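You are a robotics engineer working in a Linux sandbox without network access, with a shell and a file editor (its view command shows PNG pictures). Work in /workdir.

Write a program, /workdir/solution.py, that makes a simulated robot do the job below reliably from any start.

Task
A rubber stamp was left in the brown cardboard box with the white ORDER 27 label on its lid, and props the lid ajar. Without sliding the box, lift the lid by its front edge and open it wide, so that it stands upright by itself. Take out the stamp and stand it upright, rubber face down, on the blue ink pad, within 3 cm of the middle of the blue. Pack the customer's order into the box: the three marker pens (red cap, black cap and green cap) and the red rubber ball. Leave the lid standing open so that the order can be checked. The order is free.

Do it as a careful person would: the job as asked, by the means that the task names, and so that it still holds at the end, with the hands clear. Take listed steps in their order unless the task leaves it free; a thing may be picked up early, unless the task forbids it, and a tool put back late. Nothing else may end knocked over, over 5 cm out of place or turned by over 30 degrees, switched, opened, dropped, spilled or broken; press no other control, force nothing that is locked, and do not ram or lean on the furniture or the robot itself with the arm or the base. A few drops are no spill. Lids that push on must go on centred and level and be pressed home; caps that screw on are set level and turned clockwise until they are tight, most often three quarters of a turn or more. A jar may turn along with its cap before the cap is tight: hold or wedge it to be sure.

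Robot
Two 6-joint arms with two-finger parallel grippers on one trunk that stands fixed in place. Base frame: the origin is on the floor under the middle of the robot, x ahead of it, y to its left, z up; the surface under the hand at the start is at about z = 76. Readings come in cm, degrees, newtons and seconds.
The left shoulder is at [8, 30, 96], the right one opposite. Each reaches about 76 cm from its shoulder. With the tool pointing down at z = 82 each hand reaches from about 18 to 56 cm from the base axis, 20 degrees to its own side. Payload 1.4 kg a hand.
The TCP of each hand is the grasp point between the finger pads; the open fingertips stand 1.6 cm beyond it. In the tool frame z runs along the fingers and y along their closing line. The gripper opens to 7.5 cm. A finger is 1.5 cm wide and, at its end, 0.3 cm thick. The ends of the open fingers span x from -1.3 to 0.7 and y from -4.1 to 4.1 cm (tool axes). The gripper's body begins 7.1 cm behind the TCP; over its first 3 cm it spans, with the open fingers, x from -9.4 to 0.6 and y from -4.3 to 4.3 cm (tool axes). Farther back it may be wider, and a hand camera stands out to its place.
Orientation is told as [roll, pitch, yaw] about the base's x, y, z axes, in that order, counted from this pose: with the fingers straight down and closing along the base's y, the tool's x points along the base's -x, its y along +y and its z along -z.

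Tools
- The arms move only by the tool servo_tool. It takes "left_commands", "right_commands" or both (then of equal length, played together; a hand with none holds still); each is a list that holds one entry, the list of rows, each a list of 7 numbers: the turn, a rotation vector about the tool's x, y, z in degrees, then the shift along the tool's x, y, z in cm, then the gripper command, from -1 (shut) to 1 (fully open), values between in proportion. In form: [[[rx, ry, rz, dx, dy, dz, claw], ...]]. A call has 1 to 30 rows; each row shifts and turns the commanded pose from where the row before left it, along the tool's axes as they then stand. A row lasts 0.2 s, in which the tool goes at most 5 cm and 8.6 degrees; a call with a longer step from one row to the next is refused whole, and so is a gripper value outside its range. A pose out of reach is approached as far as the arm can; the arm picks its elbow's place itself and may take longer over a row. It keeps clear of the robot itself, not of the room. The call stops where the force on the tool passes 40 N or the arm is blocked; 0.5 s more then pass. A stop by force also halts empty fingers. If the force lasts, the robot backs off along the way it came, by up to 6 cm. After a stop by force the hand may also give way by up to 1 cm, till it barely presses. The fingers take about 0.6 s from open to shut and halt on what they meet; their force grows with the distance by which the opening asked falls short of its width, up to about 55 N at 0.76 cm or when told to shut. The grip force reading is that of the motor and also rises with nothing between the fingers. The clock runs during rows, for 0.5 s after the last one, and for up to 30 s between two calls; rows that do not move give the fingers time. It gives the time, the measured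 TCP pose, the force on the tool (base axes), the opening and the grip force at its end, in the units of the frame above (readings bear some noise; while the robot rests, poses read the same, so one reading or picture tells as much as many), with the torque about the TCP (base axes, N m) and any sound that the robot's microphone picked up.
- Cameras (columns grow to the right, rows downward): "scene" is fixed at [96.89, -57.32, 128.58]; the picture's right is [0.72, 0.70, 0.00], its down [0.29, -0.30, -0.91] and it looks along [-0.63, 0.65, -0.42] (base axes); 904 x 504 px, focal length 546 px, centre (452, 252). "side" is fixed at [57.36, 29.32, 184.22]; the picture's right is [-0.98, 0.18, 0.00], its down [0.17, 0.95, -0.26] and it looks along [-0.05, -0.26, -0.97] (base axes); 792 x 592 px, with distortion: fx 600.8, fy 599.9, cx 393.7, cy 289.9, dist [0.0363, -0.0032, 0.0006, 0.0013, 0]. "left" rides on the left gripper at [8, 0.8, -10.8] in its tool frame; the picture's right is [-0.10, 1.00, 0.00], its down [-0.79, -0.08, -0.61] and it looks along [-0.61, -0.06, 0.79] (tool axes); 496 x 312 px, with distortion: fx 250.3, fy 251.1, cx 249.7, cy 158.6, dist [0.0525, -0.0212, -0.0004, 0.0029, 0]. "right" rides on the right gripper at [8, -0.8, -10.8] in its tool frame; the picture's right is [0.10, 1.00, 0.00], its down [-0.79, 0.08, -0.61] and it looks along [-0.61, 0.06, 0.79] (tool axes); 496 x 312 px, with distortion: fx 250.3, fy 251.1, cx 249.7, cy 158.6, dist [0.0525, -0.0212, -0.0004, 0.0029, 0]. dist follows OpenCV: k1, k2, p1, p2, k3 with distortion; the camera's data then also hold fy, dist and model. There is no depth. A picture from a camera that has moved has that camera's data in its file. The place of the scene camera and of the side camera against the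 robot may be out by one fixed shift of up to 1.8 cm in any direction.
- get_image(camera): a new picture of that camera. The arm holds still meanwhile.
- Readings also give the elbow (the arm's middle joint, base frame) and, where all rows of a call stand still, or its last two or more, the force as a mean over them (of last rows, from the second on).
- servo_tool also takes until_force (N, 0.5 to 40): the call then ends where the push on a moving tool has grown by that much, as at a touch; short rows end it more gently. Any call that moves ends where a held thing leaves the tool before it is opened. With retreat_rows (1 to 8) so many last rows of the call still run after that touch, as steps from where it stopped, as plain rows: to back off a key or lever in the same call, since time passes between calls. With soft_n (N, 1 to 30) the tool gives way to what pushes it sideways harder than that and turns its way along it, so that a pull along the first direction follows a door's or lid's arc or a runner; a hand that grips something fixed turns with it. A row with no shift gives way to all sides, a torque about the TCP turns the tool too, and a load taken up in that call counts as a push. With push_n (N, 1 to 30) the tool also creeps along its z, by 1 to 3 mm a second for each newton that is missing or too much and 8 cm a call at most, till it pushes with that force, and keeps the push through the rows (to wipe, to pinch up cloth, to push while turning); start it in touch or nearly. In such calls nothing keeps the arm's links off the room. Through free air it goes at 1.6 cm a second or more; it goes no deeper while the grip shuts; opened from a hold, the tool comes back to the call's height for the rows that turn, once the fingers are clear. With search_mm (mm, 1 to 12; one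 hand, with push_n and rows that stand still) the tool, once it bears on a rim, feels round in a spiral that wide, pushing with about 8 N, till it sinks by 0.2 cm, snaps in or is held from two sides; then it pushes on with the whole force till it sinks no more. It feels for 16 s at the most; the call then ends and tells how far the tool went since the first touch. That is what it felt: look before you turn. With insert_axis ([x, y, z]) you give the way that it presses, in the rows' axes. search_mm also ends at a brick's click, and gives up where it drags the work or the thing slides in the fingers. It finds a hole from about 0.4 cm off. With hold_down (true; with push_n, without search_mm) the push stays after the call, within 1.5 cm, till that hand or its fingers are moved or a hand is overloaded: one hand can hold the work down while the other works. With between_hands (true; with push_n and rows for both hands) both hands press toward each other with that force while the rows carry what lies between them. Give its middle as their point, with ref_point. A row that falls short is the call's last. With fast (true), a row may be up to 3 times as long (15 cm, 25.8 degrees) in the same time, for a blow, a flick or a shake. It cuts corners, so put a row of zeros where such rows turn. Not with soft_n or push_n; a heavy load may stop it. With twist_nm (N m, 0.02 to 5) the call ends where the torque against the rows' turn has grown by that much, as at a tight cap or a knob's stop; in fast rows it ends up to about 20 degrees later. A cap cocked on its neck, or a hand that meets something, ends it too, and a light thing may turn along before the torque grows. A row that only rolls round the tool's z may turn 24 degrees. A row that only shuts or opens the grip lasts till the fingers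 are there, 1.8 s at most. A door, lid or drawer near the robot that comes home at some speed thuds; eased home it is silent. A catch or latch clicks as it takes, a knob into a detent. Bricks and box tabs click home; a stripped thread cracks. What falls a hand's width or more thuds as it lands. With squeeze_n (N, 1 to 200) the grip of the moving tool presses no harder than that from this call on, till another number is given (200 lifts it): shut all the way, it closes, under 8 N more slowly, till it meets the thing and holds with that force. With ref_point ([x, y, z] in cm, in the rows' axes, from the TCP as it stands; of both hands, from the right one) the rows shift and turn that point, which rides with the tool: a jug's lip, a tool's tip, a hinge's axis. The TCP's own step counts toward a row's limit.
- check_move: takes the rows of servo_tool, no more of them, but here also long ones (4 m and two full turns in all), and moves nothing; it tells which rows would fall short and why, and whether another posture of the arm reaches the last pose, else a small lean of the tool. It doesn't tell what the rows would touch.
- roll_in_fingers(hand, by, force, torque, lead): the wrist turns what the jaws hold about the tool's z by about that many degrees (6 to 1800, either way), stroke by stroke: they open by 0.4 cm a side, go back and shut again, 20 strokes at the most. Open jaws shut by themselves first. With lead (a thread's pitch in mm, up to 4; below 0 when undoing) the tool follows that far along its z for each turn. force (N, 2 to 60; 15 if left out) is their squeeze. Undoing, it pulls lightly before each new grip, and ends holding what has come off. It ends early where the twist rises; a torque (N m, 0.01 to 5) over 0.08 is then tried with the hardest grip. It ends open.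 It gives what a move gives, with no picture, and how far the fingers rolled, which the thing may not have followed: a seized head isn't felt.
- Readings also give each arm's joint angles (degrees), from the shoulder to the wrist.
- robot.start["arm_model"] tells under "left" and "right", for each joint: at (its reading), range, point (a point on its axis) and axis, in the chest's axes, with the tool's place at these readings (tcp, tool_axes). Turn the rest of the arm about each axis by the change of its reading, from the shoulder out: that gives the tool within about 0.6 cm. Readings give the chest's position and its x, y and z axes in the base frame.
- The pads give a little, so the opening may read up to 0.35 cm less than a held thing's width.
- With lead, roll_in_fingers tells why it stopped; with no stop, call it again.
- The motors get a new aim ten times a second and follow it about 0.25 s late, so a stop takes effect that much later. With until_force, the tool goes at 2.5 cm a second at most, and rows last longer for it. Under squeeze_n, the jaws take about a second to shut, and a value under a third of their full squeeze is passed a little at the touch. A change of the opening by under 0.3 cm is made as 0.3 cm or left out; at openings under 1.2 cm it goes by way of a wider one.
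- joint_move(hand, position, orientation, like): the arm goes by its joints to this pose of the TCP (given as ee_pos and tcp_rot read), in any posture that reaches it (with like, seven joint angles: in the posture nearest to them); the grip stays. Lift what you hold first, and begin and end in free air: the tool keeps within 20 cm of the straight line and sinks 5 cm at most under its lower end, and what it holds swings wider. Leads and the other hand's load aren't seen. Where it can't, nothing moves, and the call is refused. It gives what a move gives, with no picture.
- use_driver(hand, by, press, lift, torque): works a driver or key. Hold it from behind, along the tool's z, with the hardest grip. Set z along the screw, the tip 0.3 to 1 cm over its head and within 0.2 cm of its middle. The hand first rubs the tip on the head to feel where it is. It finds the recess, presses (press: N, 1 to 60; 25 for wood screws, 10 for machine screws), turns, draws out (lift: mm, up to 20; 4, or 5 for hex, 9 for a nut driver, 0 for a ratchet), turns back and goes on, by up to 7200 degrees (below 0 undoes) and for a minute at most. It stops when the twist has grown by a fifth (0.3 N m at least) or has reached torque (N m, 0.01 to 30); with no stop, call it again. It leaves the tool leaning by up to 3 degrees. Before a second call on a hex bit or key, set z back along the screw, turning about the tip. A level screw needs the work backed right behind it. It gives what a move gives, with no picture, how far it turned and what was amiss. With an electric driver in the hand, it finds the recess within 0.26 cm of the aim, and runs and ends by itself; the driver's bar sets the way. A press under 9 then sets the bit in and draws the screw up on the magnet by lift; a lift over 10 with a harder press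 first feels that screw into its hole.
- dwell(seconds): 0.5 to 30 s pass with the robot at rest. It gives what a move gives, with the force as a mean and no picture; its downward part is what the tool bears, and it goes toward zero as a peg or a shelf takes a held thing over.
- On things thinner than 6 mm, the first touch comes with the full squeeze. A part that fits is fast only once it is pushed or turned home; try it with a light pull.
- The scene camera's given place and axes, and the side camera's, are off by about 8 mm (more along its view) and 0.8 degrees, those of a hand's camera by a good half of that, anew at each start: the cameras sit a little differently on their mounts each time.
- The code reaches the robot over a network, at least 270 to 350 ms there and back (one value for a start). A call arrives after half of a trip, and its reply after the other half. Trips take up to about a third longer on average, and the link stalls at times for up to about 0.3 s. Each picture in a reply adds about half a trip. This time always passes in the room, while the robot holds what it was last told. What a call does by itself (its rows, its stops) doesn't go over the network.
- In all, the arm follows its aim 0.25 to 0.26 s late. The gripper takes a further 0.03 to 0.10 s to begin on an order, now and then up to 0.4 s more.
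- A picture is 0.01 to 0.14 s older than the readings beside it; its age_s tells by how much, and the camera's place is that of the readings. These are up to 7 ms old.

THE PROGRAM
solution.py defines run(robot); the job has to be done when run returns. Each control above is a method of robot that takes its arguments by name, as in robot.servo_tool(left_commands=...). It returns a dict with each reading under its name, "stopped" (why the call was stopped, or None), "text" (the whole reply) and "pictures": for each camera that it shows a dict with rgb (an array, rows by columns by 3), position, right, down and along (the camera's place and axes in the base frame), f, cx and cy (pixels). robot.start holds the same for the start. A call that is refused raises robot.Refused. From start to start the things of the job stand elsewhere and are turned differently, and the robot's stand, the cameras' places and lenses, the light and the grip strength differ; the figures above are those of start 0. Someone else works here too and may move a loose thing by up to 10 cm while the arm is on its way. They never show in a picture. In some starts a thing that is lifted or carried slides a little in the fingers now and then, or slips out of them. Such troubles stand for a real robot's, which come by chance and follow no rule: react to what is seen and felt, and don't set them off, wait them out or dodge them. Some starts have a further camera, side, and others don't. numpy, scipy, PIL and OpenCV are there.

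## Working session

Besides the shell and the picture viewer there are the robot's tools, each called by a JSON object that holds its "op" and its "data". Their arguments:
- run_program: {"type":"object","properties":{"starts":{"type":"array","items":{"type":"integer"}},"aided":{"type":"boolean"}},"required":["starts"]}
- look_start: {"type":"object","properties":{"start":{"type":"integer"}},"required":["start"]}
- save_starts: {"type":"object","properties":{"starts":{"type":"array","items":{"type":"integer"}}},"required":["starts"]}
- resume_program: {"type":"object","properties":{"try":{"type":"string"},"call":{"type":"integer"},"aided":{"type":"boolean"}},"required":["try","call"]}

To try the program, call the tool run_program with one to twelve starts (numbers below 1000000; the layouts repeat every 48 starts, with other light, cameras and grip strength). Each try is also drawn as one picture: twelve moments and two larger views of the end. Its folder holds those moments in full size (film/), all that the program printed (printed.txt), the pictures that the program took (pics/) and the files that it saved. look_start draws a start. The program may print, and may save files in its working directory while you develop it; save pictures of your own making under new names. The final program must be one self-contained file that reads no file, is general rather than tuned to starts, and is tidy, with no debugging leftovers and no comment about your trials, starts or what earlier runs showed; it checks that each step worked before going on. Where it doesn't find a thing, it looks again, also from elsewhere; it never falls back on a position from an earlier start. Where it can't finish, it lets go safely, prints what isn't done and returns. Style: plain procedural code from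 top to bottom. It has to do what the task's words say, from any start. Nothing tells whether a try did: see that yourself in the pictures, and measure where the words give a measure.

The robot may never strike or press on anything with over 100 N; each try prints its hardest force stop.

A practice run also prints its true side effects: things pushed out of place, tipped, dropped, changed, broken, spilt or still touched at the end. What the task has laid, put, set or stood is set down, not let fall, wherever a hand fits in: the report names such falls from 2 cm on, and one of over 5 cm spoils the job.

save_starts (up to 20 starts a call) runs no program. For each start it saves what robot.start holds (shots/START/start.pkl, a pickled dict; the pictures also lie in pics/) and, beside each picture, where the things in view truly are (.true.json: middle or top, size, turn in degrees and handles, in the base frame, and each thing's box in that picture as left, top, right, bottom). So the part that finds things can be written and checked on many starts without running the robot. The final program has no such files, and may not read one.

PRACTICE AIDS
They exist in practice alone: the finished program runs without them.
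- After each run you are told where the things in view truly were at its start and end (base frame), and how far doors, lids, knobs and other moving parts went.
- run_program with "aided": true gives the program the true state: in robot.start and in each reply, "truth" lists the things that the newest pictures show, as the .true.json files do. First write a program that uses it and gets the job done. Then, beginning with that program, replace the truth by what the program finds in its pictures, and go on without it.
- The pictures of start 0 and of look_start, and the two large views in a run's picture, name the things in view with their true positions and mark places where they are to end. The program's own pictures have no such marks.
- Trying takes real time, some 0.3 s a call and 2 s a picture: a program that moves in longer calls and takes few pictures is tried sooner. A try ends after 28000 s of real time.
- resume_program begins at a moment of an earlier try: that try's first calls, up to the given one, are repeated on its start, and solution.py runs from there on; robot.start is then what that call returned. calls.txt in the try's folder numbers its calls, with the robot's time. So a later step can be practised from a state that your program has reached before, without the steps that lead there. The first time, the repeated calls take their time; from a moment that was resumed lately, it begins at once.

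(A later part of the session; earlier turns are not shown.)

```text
truly, parts that move: box lid turns from 0 (shut) to 98 (open) degrees: 7.7 at the start, 7.7 to 7.7 on the way, 7.7 at the end; lid right flap turns from 73 (shut) to 0 (open) degrees: -0 at the start, -0 to -0 on the way, -0 at the end; lid right flap turns from 73 (shut) to 0 (open) degrees: -0 at the start, -0 to -0 on the way, -0 at the end; lid right corner tab turns from 85 (shut) to 0 (open) degrees: 0 at the start, 0 to 0 on the way, 0 at the end; lid right corner tab turns from 85 (shut) to 0 (open) degrees: 0 at the start, 0 to 0 on the way, 0 at the end; box lid turns from 0 (shut) to 98 (open) degrees: -0 at the start, -0 to -0 on the way, -0 at the end; box lid turns from 0 (shut) to 98 (open) degrees: -0 at the start, -0 to -0 on the way, -0 at the end; lid right back tab turns from 88 (shut) to 0 (open) degrees: 0 at the start, 0 to 0 on the way, 0 at the end
The lid stands open, the stamp is on the pad and the order is packed.

start 232: the program ran to its end; ended at 625 s after 243 calls; force stops 0; side effects: none; picture: runs/036_start232/film.png
truly, at the start (base frame, cm): box lid middle [60.3, -10.0, 82.3], turned to 7.7 degrees (shut 0.0, open 98.0); ink pad top [48.3, 37.4, 77.4], turned -173.0 degrees; marker pen middle [42.0, 12.0, 76.9], turned 0.0 degrees; marker pen middle [52.0, 14.0, 76.9], turned -115.0 degrees; marker pen middle [46.0, -30.0, 76.9], turned 0.0 degrees; rubber ball middle [42.2, 21.4, 78.2], turned -72.0 degrees; ink pad middle [48.7, 33.8, 76.8], turned -173.0 degrees; lid right flap middle [62.8, 25.9, 76.1], turned to 0.0 degrees (shut 73.0, open 0.0); lid right flap middle [63.3, 25.4, 76.3], turned to 0.0 degrees (shut 73.0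, open 0.0); lid right back tab middle [63.1, 40.7, 76.1], turned to 0.0 degrees (shut 88.0, open 0.0); lid right back tab middle [63.4, 40.2, 76.3], turned to 0.0 degrees (shut 88.0, open 0.0); order box middle [59.9, -10.0, 78.9], turned 0.0 degrees; lid right corner tab middle [62.7, 12.3, 76.1], turned to 0.0 degrees (shut 85.0, open 0.0); lid right corner tab middle [63.3, 11.8, 76.3], turned to 0.0 degrees (shut 85.0, open 0.0); box lid middle [46.9, -64.4, 93.6], turned to -0.0 degrees (shut 0.0, open 98.0); box lid middle [47.0, -65.3, 87.2], turned to -0.0 degrees (shut 0.0, open 98.0)
truly, at the end (base frame, cm): box lid middle [76.7, -10.0, 88.0], turned to 91.9 degrees (shut 0.0, open 98.0); rubber stamp middle [48.8, 37.5, 81.3], turned 4.0 degrees; ink pad top [48.3, 37.4, 77.4], turned -173.0 degrees; marker pen middle [61.3, -14.7, 77.1], turned -2.0 degrees; order box tray top [60.0, -10.0, 76.2], turned 0.0 degrees; marker pen middle [58.2, -11.1, 77.1], turned -177.0 degrees; marker pen middle [56.8, -8.1, 77.2], turned -1.0 degrees; rubber ball middle [56.5, -4.0, 78.4], turned -35.0 degrees; ink pad middle [48.7, 33.8, 76.8], turned -173.0 degrees; box lid middle [46.9, -64.4, 93.6], turned to -0.0 degrees (shut 0.0, open 98.0); box lid middle [47.1, -65.3, 100.1], turned to -0.0 degrees (shut 0.0, open 98.0); takeaway box middle [46.6, -64.4, 91.8], turned 177.0 degrees; takeaway box middle [46.7, -65.3, 98.2], turned 176.0 degrees; box lid middle [47.0, -65.3, 87.2], turned to -0.0 degrees (shut 0.0, open 98.0); box lid middle [46.6, -63.4, 112.9], turned to -0.0 degrees (shut 0.0, open 98.0); box lid middle [46.8, -65.8, 106.5], turned to -0.0 degrees (shut 0.0, open 98.0)
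truly, parts that move: box lid turns from 0 (shut) to 98 (open) degrees: 7.7 at the start, 7.7 to 92.3 on the way, 91.9 at the end; lid right flap turns from 73 (shut) to 0 (open) degrees: 0 at the start, 0 to 0 on the way, 0 at the end; lid right flap turns from 73 (shut) to 0 (open) degrees: 0 at the start, 0 to 0 on the way, 0 at the end; lid right back tab turns from 88 (shut) to 0 (open) degrees: 0 at the start, 0 to 0 on the way, 0 at the end; lid right back tab turns from 88 (shut) to 0 (open) degrees: 0 at the start, 0 to 0 on the way, 0 at the end; lid right corner tab turns from 85 (shut) to 0 (open) degrees: 0 at the start, 0 to 0 on the way, 0 at the end; lid right corner tab turns from 85 (shut) to 0 (open) degrees: 0 at the start, 0 to 0 on the way, 0 at the end; box lid turns from 0 (shut) to 98 (open) degrees: -0 at the start, -0 to -0 on the way, -0 at the end
Setback: a move was stopped: stopped in row 9 (right hand): the held thing left the tool; the commanded pose is now the measured one
The lid stands open, the stamp is on the pad and the order is packed.

start 233: the program ran to its end; ended at 559 s after 209 calls; force stops 0; side effects: none; picture: runs/036_start233/film.png
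truly, at the start (base frame, cm): box lid middle [55.3, -10.0, 82.3], turned to 7.7 degrees (shut 0.0, open 98.0); ink pad top [50.4, 44.7, 77.4], turned 152.0 degrees; marker pen middle [37.0, 12.0, 76.9], turned 0.0 degrees; marker pen middle [47.0, 14.0, 76.9], turned -115.0 degrees; marker pen middle [41.0, -30.0, 76.9], turned 0.0 degrees; rubber ball middle [37.9, 23.5, 78.2], turned 63.0 degrees; ink pad middle [48.7, 41.5, 76.8], turned 152.0 degrees; lid right flap middle [57.8, 25.9, 76.1], turned to 0.0 degrees (shut 73.0, open 0.0); lid right flap middle [58.3, 25.4, 76.3], turned to 0.0 degrees (shut 73.0, open 0.0); lid right back tab middle [58.4, 40.2, 76.3], turned to 0.0 degrees (shut 88.0, open 0.0); order box middle [54.9, -10.0, 78.9], turned 0.0 degrees; lid right corner tab middle [57.7, 12.3, 76.1], turned to 0.0 degrees (shut 85.0, open 0.0); lid right corner tab middle [58.3, 11.8, 76.3], turned to 0.0 degrees (shut 85.0, open 0.0); tray right flap middle [59.0, 56.0, 76.3], turned to -0.0 degrees (shut 90.0, open 0.0); box lid middle [41.9, -64.4, 93.6], turned to -0.0 degrees (shut 0.0, open 98.0); tray right flap middle [58.8, 56.5, 76.1], turned to 0.0 degrees (shut 90.0, open 0.0)
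truly, at the end (base frame, cm): box lid middle [72.3, -10.0, 87.8], turned to 94.6 degrees (shut 0.0, open 98.0); rubber stamp middle [50.9, 44.6, 81.3], turned -27.0 degrees; ink pad top [50.4, 44.7, 77.4], turned 152.0 degrees; marker pen middle [51.9, -11.3, 77.1], turned 0.0 degrees; order box tray top [55.0, -10.0, 76.2], turned 0.0 degrees; marker pen middle [53.5, -14.8, 77.1], turned -176.0 degrees; marker pen middle [54.0, -8.0, 77.1], turned 3.0 degrees; rubber ball middle [49.6, -4.3, 78.4], turned 83.0 degrees; ink pad middle [48.7, 41.5, 76.8], turned 152.0 degrees; box lid middle [41.9, -64.4, 93.6], turned to -0.0 degrees (shut 0.0, open 98.0); box lid middle [42.1, -65.3, 100.1], turned to -0.0 degrees (shut 0.0, open 98.0); box lid middle [42.0, -65.3, 87.2], turned to -0.0 degrees (shut 0.0, open 98.0); box lid middle [41.6, -63.4, 112.9], turned to -0.0 degrees (shut 0.0, open 98.0); box lid middle [41.8, -65.8, 106.5], turned to -0.0 degrees (shut 0.0, open 98.0); lid right back tab middle [58.1, 40.7, 76.1], turned to 0.0 degrees (shut 88.0, open 0.0); order box middle [55.0, -10.0, 78.9], turned 0.0 degrees
truly, parts that move: box lid turns from 0 (shut) to 98 (open) degrees: 7.7 at the start, 7.7 to 7.7 on the way, 7.7 at the end; lid right flap turns from 73 (shut) to 0 (open) degrees: 0 at the start, 0 to 0 on the way, 0 at the end; lid right flap turns from 73 (shut) to 0 (open) degrees: 0 at the start, 0 to 0 on the way, 0 at the end; lid right back tab turns from 88 (shut) to 0 (open) degrees: 0 at the start, 0 to 0 on the way, 0 at the end; lid right corner tab turns from 85 (shut) to 0 (open) degrees: 0 at the start, 0 to 0 on the way, 0 at the end; lid right corner tab turns from 85 (shut) to 0 (open) degrees: 0 at the start, 0 to 0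 on the way, 0 at the end; tray right flap turns from 90 (shut) to 0 (open) degrees: -0 at the start, -0 to -0 on the way, -0 at the end; box lid turns from 0 (shut) to 98 (open) degrees: -0 at the start, -0 to -0 on the way, -0 at the end
The lid stands open, the stamp is on the pad and the order is packed.

start 234: the program ran to its end; ended at 591 s after 215 calls; force stops 0; side effects: none; picture: runs/036_start234/film.png
truly, at the start (base frame, cm): box lid middle [60.3, -15.0, 82.3], turned to 7.7 degrees (shut 0.0, open 98.0); ink pad top [52.4, 33.0, 77.4], turned 90.0 degrees; marker pen middle [42.0, 7.0, 76.9], turned 0.0 degrees; marker pen middle [52.0, 9.0, 76.9], turned -115.0 degrees; marker pen middle [46.0, -35.0, 76.9], turned 0.0 degrees; rubber ball middle [36.6, 16.9, 78.2], turned -76.0 degrees; ink pad middle [48.8, 33.0, 76.8], turned 90.0 degrees; order box middle [59.9, -15.0, 78.9], turned 0.0 degrees; lid right back tab middle [63.1, 35.7, 76.1], turned to 0.0 degrees (shut 88.0, open 0.0); lid right back tab middle [63.4, 35.2, 76.3], turned to 0.0 degrees (shut 88.0, open 0.0); lid right flap middle [62.8, 20.9, 76.1], turned to 0.0 degrees (shut 73.0, open 0.0); lid right flap middle [63.3, 20.4, 76.3], turned to 0.0 degrees (shut 73.0, open 0.0); tray right flap middle [64.0, 51.0, 76.3], turned to -0.0 degrees (shut 90.0, open 0.0); lid right corner tab middle [62.7, 7.3, 76.1], turned to 0.0 degrees (shut 85.0, open 0.0); tray right flap middle [63.8, 51.5, 76.1], turned to 0.0 degrees (shut 90.0, open 0.0); lid right corner tab middle [63.3, 6.8, 76.3], turned to 0.0 degrees (shut 85.0, open 0.0)
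truly, at the end (base frame, cm): box lid middle [77.6, -15.1, 87.6], turned to 96.0 degrees (shut 0.0, open 98.0); rubber stamp middle [52.5, 32.9, 81.3], turned -80.0 degrees; ink pad top [52.4, 33.0, 77.4], turned 90.0 degrees; marker pen middle [57.3, -19.7, 77.1], turned -1.0 degrees; order box tray top [60.0, -15.1, 76.2], turned 0.0 degrees; marker pen middle [58.0, -12.4, 77.1], turned 179.0 degrees; marker pen middle [58.5, -16.5, 77.1], turned -1.0 degrees; rubber ball middle [61.4, -8.6, 78.4], turned -99.0 degrees; ink pad middle [48.8, 33.0, 76.8], turned 90.0 degrees; order box middle [60.0, -15.1, 78.9], turned 0.0 degrees; box lid middle [46.9, -69.4, 93.6], turned to -0.0 degrees (shut 0.0, open 98.0); box lid middle [47.1, -70.3, 100.1], turned to -0.0 degrees (shut 0.0, open 98.0); box lid middle [47.0, -70.3, 87.2], turned to -0.0 degrees (shut 0.0, open 98.0); lid right back tab middle [63.1, 35.7, 76.1], turned to 0.0 degrees (shut 88.0, open 0.0); box lid middle [46.6, -68.4, 112.9], turned to -0.0 degrees (shut 0.0, open 98.0); lid right back tab middle [63.4, 35.2, 76.3], turned to 0.0 degrees (shut 88.0, open 0.0)
truly, parts that move: box lid turns from 0 (shut) to 98 (open) degrees: 7.7 at the start, 7.7 to 97.2 on the way, 96 at the end; lid right back tab turns from 88 (shut) to 0 (open) degrees: 0 at the start, 0 to 0 on the way, 0 at the end; lid right back tab turns from 88 (shut) to 0 (open) degrees: 0 at the start, 0 to 0 on the way, 0 at the end; lid right flap turns from 73 (shut) to 0 (open) degrees: 0 at the start, 0 to 0 on the way, 0 at the end; lid right flap turns from 73 (shut) to 0 (open) degrees: 0 at the start, 0 to 0 on the way, 0 at the end; tray right flap turns from 90 (shut) to 0 (open) degrees: -0 at the start, -0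 to -0 on the way, -0 at the end; lid right corner tab turns from 85 (shut) to 0 (open) degrees: 0 at the start, 0 to 0 on the way, 0 at the end; tray right flap turns from 90 (shut) to 0 (open) degrees: 0 at the start, 0 to 0 on the way, 0 at the end
The lid stands open, the stamp is on the pad and the order is packed.

start 235: the program ran to its end; ended at 617 s after 222 calls; force stops 0; side effects: none; picture: runs/036_start235/film.png
truly, at the start (base frame, cm): box lid middle [60.3, -5.0, 82.3], turned to 7.7 degrees (shut 0.0, open 98.0); ink pad top [47.1, 43.6, 77.4], turned -155.0 degrees; marker pen middle [42.0, 17.0, 76.9], turned 0.0 degrees; marker pen middle [52.0, 19.0, 76.9], turned -115.0 degrees; marker pen middle [46.0, -25.0, 76.9], turned 0.0 degrees; rubber ball middle [36.0, 35.1, 78.2], turned -23.0 degrees; ink pad middle [48.6, 40.3, 76.8], turned -155.0 degrees; lid right flap middle [62.8, 30.9, 76.1], turned to 0.0 degrees (shut 73.0, open 0.0); lid right flap middle [63.3, 30.4, 76.3], turned to 0.0 degrees (shut 73.0, open 0.0); lid right corner tab middle [62.7, 17.3, 76.1], turned to 0.0 degrees (shut 85.0, open 0.0); lid right corner tab middle [63.3, 16.8, 76.3], turned to 0.0 degrees (shut 85.0, open 0.0); box lid middle [46.9, -59.4, 93.6], turned to -0.0 degrees (shut 0.0, open 98.0); lid right back tab middle [63.4, 45.2, 76.3], turned to 0.0 degrees (shut 88.0, open 0.0); lid right back tab middle [63.1, 45.7, 76.1], turned to 0.0 degrees (shut 88.0, open 0.0); box lid middle [47.0, -60.3, 87.2], turned to -0.0 degrees (shut 0.0, open 98.0); box lid middle [47.2, -59.6, 80.8], turned to -0.0 degrees (shut 0.0, open 98.0)
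truly, at the end (base frame, cm): box lid middle [77.8, -5.0, 87.5], turned to 97.0 degrees (shut 0.0, open 98.0); rubber stamp middle [46.6, 44.0, 81.3], turned 11.0 degrees; ink pad top [47.1, 43.6, 77.4], turned -155.0 degrees; marker pen middle [58.3, -6.4, 77.1], turned 3.0 degrees; order box tray top [60.0, -5.0, 76.2], turned 0.0 degrees; marker pen middle [58.8, -9.7, 77.1], turned -177.0 degrees; marker pen middle [56.9, -2.9, 77.1], turned -2.0 degrees; rubber ball middle [58.0, 1.6, 78.4], turned 163.0 degrees; ink pad middle [48.6, 40.3, 76.8], turned -155.0 degrees; box lid middle [46.9, -59.4, 93.6], turned to -0.0 degrees (shut 0.0, open 98.0); box lid middle [47.1, -60.3, 100.1], turned to -0.0 degrees (shut 0.0, open 98.0); box lid middle [47.0, -60.3, 87.2], turned to -0.0 degrees (shut 0.0, open 98.0); box lid middle [46.8, -60.8, 106.5], turned to -0.0 degrees (shut 0.0, open 98.0); takeaway box middle [46.5, -60.8, 104.6], turned 177.0 degrees; box lid middle [46.6, -58.4, 112.9], turned to -0.0 degrees (shut 0.0, open 98.0); box lid middle [47.2, -59.6, 80.8], turned to -0.0 degrees (shut 0.0, open 98.0)
truly, parts that move: box lid turns from 0 (shut) to 98 (open) degrees: 7.7 at the start, 7.7 to 7.7 on the way, 7.7 at the end; lid right flap turns from 73 (shut) to 0 (open) degrees: 0 at the start, 0 to 0 on the way, 0 at the end; lid right flap turns from 73 (shut) to 0 (open) degrees: 0 at the start, 0 to 0 on the way, 0 at the end; lid right corner tab turns from 85 (shut) to 0 (open) degrees: 0 at the start, 0 to 0 on the way, 0 at the end; lid right corner tab turns from 85 (shut) to 0 (open) degrees: 0 at the start, 0 to 0 on the way, 0 at the end; box lid turns from 0 (shut) to 98 (open) degrees: -0 at the start, -0 to -0 on the way,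 -0 at the end; lid right back tab turns from 88 (shut) to 0 (open) degrees: 0 at the start, 0 to 0 on the way, 0 at the end; lid right back tab turns from 88 (shut) to 0 (open) degrees: 0 at the start, 0 to 0 on the way, 0 at the end
The lid stands open, the stamp is on the pad and the order is packed.

start 236: the program ran to its end; ended at 637 s after 238 calls; force stops 0; side effects: none; picture: runs/036_start236/film.png
truly, at the start (base frame, cm): box lid middle [60.3, -5.0, 82.3], turned to 7.7 degrees (shut 0.0, open 98.0); ink pad top [47.9, 40.3, 77.4], turned 11.0 degrees; marker pen middle [42.0, 17.0, 76.9], turned 0.0 degrees; marker pen middle [52.0, 19.0, 76.9], turned -115.0 degrees; marker pen middle [46.0, -25.0, 76.9], turned 0.0 degrees; rubber ball middle [51.7, 30.1, 78.2], turned 84.0 degrees; ink pad middle [47.2, 43.9, 76.8], turned 11.0 degrees; lid right flap middle [62.8, 30.9, 76.1], turned to 0.0 degrees (shut 73.0, open 0.0); lid right flap middle [63.3, 30.4, 76.3], turned to 0.0 degrees (shut 73.0, open 0.0); lid right corner tab middle [62.7, 17.3, 76.1], turned to 0.0 degrees (shut 85.0, open 0.0); lid right corner tab middle [63.3, 16.8, 76.3], turned to 0.0 degrees (shut 85.0, open 0.0); box lid middle [46.9, -59.4, 93.6], turned to -0.0 degrees (shut 0.0, open 98.0); lid right back tab middle [63.4, 45.2, 76.3], turned to 0.0 degrees (shut 88.0, open 0.0); box lid middle [47.0, -60.3, 87.2], turned to -0.0 degrees (shut 0.0, open 98.0); lid right back tab middle [63.1, 45.7, 76.1], turned to 0.0 degrees (shut 88.0, open 0.0); box lid middle [47.2, -59.6, 80.8], turned to -0.0 degrees (shut 0.0, open 98.0)
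truly, at the end (base frame, cm): box lid middle [77.6, -5.0, 87.5], turned to 96.8 degrees (shut 0.0, open 98.0); rubber stamp middle [47.5, 40.6, 81.3], turned 6.0 degrees; ink pad top [47.9, 40.3, 77.4], turned 11.0 degrees; marker pen middle [57.7, -6.3, 77.1], turned 1.0 degrees; order box tray top [59.9, -5.0, 76.2], turned 0.0 degrees; marker pen middle [57.8, -2.7, 77.1], turned 178.0 degrees; marker pen middle [57.8, -9.8, 77.0], turned 0.0 degrees; rubber ball middle [55.7, 1.7, 78.4], turned 98.0 degrees; ink pad middle [47.2, 43.9, 76.8], turned 11.0 degrees; box lid middle [46.9, -59.4, 93.6], turned to -0.0 degrees (shut 0.0, open 98.0); box lid middle [47.1, -60.3, 100.1], turned to -0.0 degrees (shut 0.0, open 98.0); takeaway box middle [46.6, -59.4, 91.8], turned 177.0 degrees; takeaway box middle [46.7, -60.3, 98.2], turned 176.0 degrees; takeaway box middle [46.3, -58.4, 111.1], turned 176.0 degrees; box lid middle [47.0, -60.3, 87.2], turned to -0.0 degrees (shut 0.0, open 98.0); box lid middle [46.8, -60.8, 106.5], turned to -0.0 degrees (shut 0.0, open 98.0)
truly, parts that move: box lid turns from 0 (shut) to 98 (open) degrees: 7.7 at the start, 7.7 to 97.1 on the way, 96.8 at the end; lid right flap turns from 73 (shut) to 0 (open) degrees: 0 at the start, 0 to 0 on the way, 0 at the end; lid right flap turns from 73 (shut) to 0 (open) degrees: 0 at the start, 0 to 0 on the way, 0 at the end; lid right corner tab turns from 85 (shut) to 0 (open) degrees: 0 at the start, 0 to 0 on the way, 0 at the end; lid right corner tab turns from 85 (shut) to 0 (open) degrees: 0 at the start, 0 to 0 on the way, 0 at the end; box lid turns from 0 (shut) to 98 (open) degrees: -0 at the start, -0 to -0 on the way, -0 at the end; lid right back tab turns from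 88 (shut) to 0 (open) degrees: 0 at the start, 0 to 0 on the way, 0 at the end; box lid turns from 0 (shut) to 98 (open) degrees: -0 at the start, -0 to -0 on the way, -0 at the end
The lid stands open, the stamp is on the pad and the order is packed.
```

```bash
cd /workdir && cp solution.py dev/solution_036.py && rm -rf dev/src_036 && cp -r src dev/src_036 && ls runs/036_start232 && grep -n -i "left the tool" -B12 -A25 runs/036_start232/calls.txt | cut -c1-200 | head -90; cat runs/036_start232/printed.txt
```

```text
calls.txt
film
film.png
pics
printed.txt
solution.py
Setback: a move was stopped: stopped in row 9 (right hand): the held thing left the tool; the commanded pose is now the measured one
The lid stands open, the stamp is on the pad and the order is packed.
```

View /workdir/runs/036_start232/film.png

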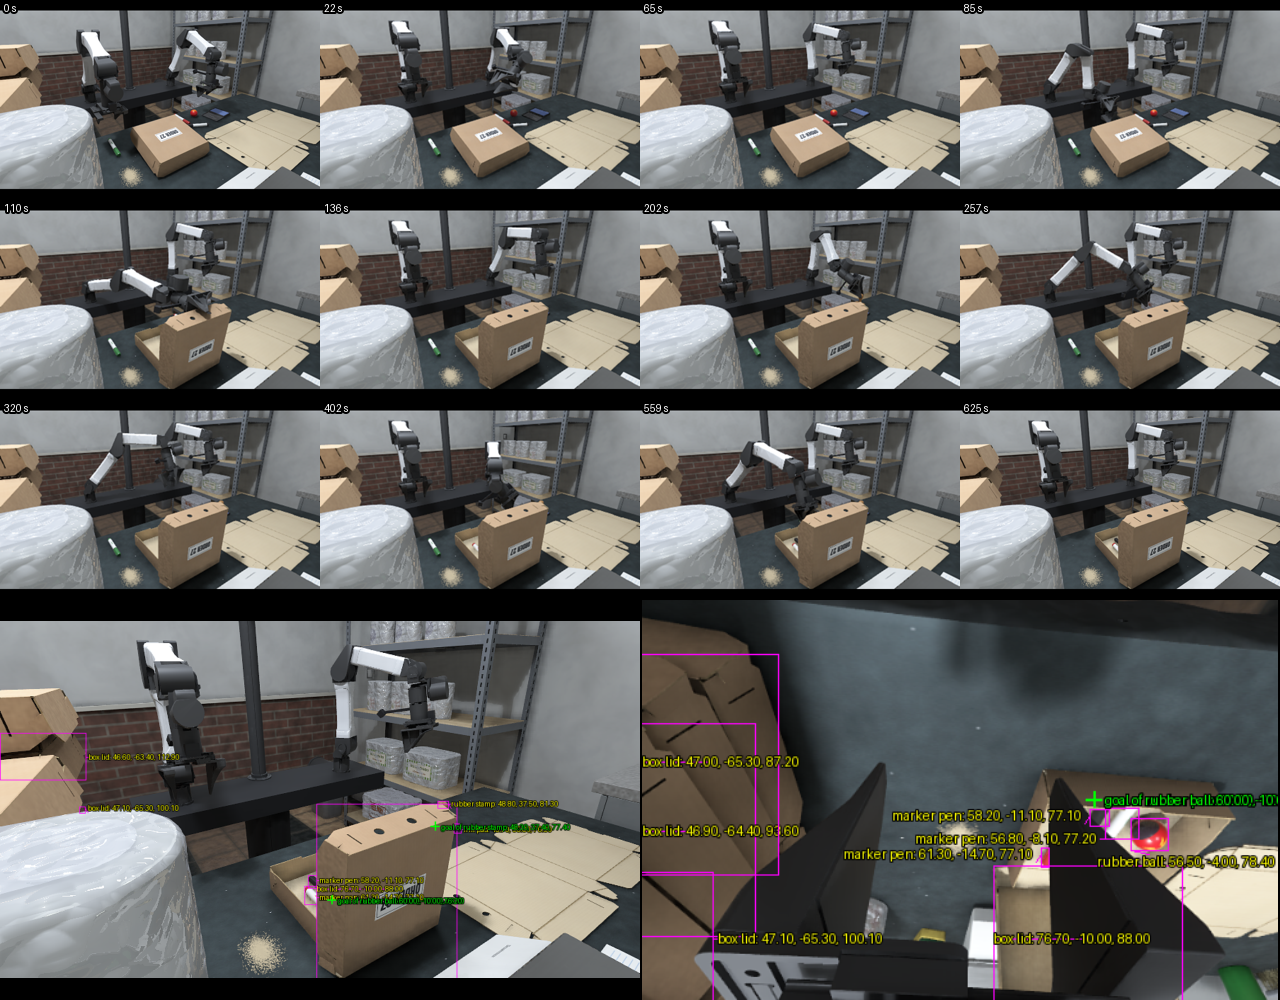

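```bash
cd /workdir && awk 'NR>=85 && NR<=150' runs/036_start232/calls.txt | cut -c1-170; ls runs/036_start232/pics | grep png | tr '\n' ' '
```

```text
85 215.4 s dwell
86 218.7 s servo_tool
87 220.4 s servo_tool
88 225.2 s servo_tool
89 225.6 s get_image
90 232.3 s servo_tool
91 232.6 s get_image
92 239.9 s servo_tool
93 248.0 s servo_tool
94 248.3 s get_image
95 257.3 s servo_tool
96 257.6 s get_image
97 261.6 s servo_tool
98 261.9 s get_image
99 265.5 s servo_tool
100 268.7 s servo_tool
101 271.4 s servo_tool
102 271.8 s get_image
103 277.9 s servo_tool
104 278.2 s get_image
105 278.7 s get_image
106 283.0 s servo_tool
107 284.1 s servo_tool
108 285.9 s servo_tool
109 287.3 s servo_tool
110 288.7 s dwell
111 292.9 s servo_tool
112 294.6 s servo_tool
113 297.5 s servo_tool
114 297.8 s get_image
115 303.5 s servo_tool
116 307.4 s servo_tool
117 307.7 s get_image
118 312.6 s servo_tool
119 320.1 s servo_tool
120 320.4 s get_image
121 326.5 s servo_tool
122 326.8 s get_image
123 330.6 s servo_tool
124 330.9 s get_image
125 334.1 s servo_tool
126 335.5 s servo_tool
127 337.9 s servo_tool
128 340.6 s servo_tool
129 340.9 s get_image
130 347.4 s servo_tool
131 347.7 s get_image
132 348.4 s get_image
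133 352.8 s servo_tool
134 354.7 s servo_tool
135 356.1 s servo_tool
136 357.5 s dwell
137 361.8 s servo_tool
138 363.9 s servo_tool
139 366.6 s servo_tool
140 366.9 s get_image
141 370.9 s servo_tool
142 376.4 s servo_tool
143 376.7 s get_image
144 383.5 s servo_tool
145 402.0 s servo_tool
146 402.3 s get_image
147 405.8 s servo_tool
148 407.0 s servo_tool
149 407.4 s get_image
150 410.6 s servo_tool
000_left.png 000_right.png 000_scene.png 000_side.png 001_scene.png 002_side.png 008_left.png 010_left.png 013_left.png 015_left.png 018_left.png 020_left.png 024_right.png 027_right.png 029_right.png 032_right.png 034_right.png 037_right.png 040_scene.png 041_side.png 044_side.png 045_scene.png 049_right.png 051_right.png 057_right.png 069_right.png 070_scene.png 071_side.png 075_left.png 079_right.png 081_right.png 087_left.png 089_left.png 092_left.png 097_left.png 101_left.png 102_side.png 115_left.png 117_left.png 121_right.png 124_right.png 126_right.png 131_right.png 133_right.png 134_side.png 144_right.png 148_left.png 152_right.png 154_right.png 156_right.png 162_right.png 164_right.png 165_side.png 174_right.png 178_left.png 182_left.png 185_left.png 190_left.png 193_left.png 194_side.png 204_right.png 206_right.png 209_right.png 211_right.png 225_right.png 227_side.png 228_scene.png 230_right.png 233_right.png 235_right.png 239_right.png 242_right.png 244_right.png 248_right.png 253_right.png 255_right.png 257_side.png 266_right.png 267_side.png 272_left.png 274_left.png 277_right.png 279_right.png 280_scene.png 281_side.png 
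```

```bash
cd /workdir && cat dev/pics.py; python3 dev/pics.py 036_start232 121,124,126,131,133,144,148,152,154,156,162,164 4
```

```text
import sys,cv2,glob,numpy as np
run=sys.argv[1]; ims=[]
for n in sys.argv[2].split(','):
    f=glob.glob(f'/workdir/runs/{run}/pics/{int(n):03d}_*.png')[0]
    im=cv2.imread(f); im=cv2.resize(im,(496,312)); cv2.putText(im,f.split('/')[-1][:-4],(4,16),0,0.55,(0,255,255),2); ims.append(im)
c=int(sys.argv[3]) if len(sys.argv)>3 else 3
while len(ims)%c: ims.append(ims[0]*0)
cv2.imwrite('/workdir/dev/m.png',np.vstack([np.hstack(ims[i:i+c]) for i in range(0,len(ims),c)]))
```

View /workdir/dev/m.png

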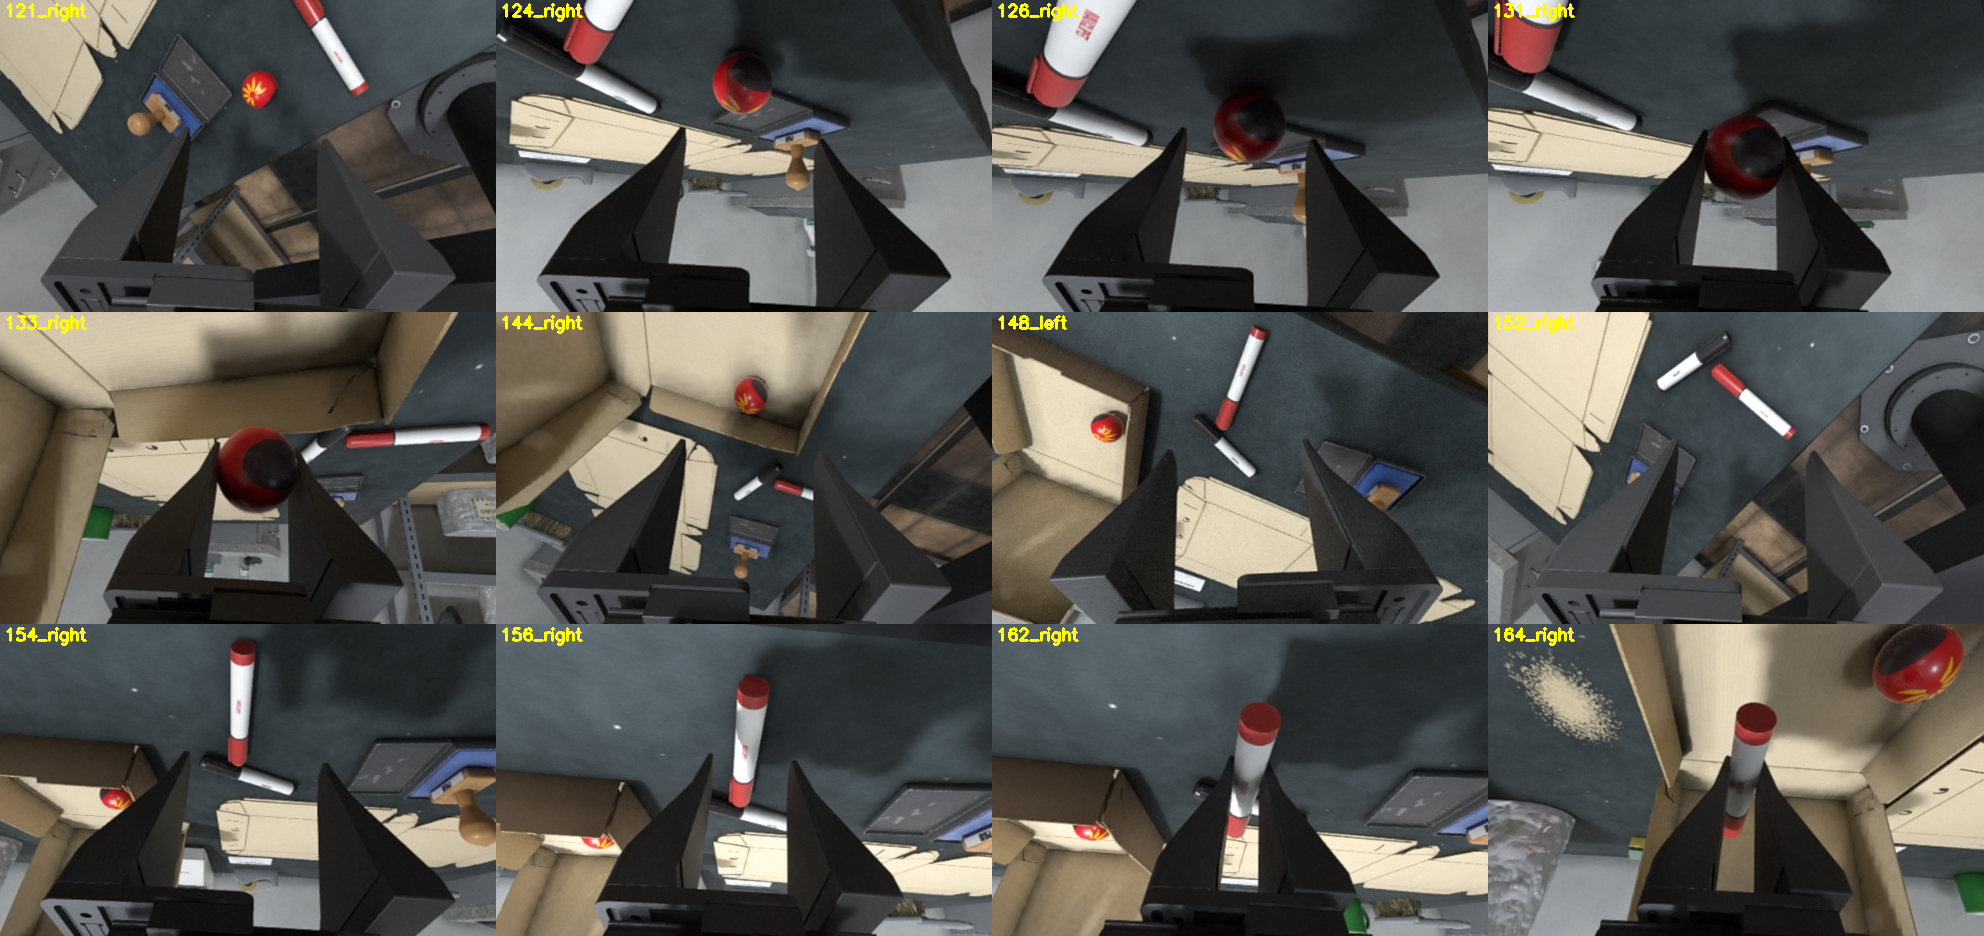

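```bash
cd /workdir && python3 dev/pics.py 036_start232 193,204,206,209,211,225,230,233,235,239,242,244,248,253,255,266 4; awk 'NR>=178' runs/036_start232/calls.txt | tr '\n' ';' | cut -c1-2500
```

```text
178 477.9 s dwell;179 479.3 s servo_tool;180 480.7 s dwell;181 482.1 s servo_tool;182 483.5 s servo_tool;183 486.2 s servo_tool;184 488.1 s servo_tool;185 492.9 s servo_tool;186 493.3 s get_image;187 498.5 s servo_tool;188 498.8 s get_image;189 499.8 s get_image;190 502.7 s servo_tool;191 503.0 s get_image;192 506.8 s servo_tool;193 510.0 s servo_tool;194 510.3 s get_image;195 513.8 s servo_tool;196 514.1 s get_image;197 517.6 s servo_tool;198 519.6 s servo_tool;199 523.1 s servo_tool;200 523.4 s get_image;201 531.0 s servo_tool;202 531.3 s get_image;203 537.5 s servo_tool;204 537.8 s get_image;205 541.2 s servo_tool;206 542.4 s servo_tool;207 543.6 s servo_tool;208 544.0 s get_image;209 547.0 s servo_tool;210 548.5 s servo_tool;211 550.9 s servo_tool;212 553.5 s servo_tool;213 553.9 s get_image;214 558.7 s servo_tool;215 559.0 s get_image;216 559.7 s get_image;217 564.1 s servo_tool;218 565.2 s servo_tool;219 567.0 s servo_tool;220 568.4 s servo_tool;221 569.8 s dwell;222 574.0 s servo_tool;223 575.7 s servo_tool;224 579.1 s servo_tool;225 579.4 s get_image;226 581.5 s get_image;227 586.5 s servo_tool;228 588.3 s servo_tool;229 591.8 s servo_tool;230 592.1 s get_image;231 597.6 s servo_tool;232 598.0 s get_image;233 605.0 s servo_tool;234 609.9 s servo_tool;235 610.2 s get_image;236 614.9 s servo_tool;237 615.2 s get_image;238 615.7 s get_image;239 616.1 s get_image;240 617.8 s dwell;241 619.2 s dwell;242 623.6 s servo_tool;243 625.0 s servo_tool;
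```

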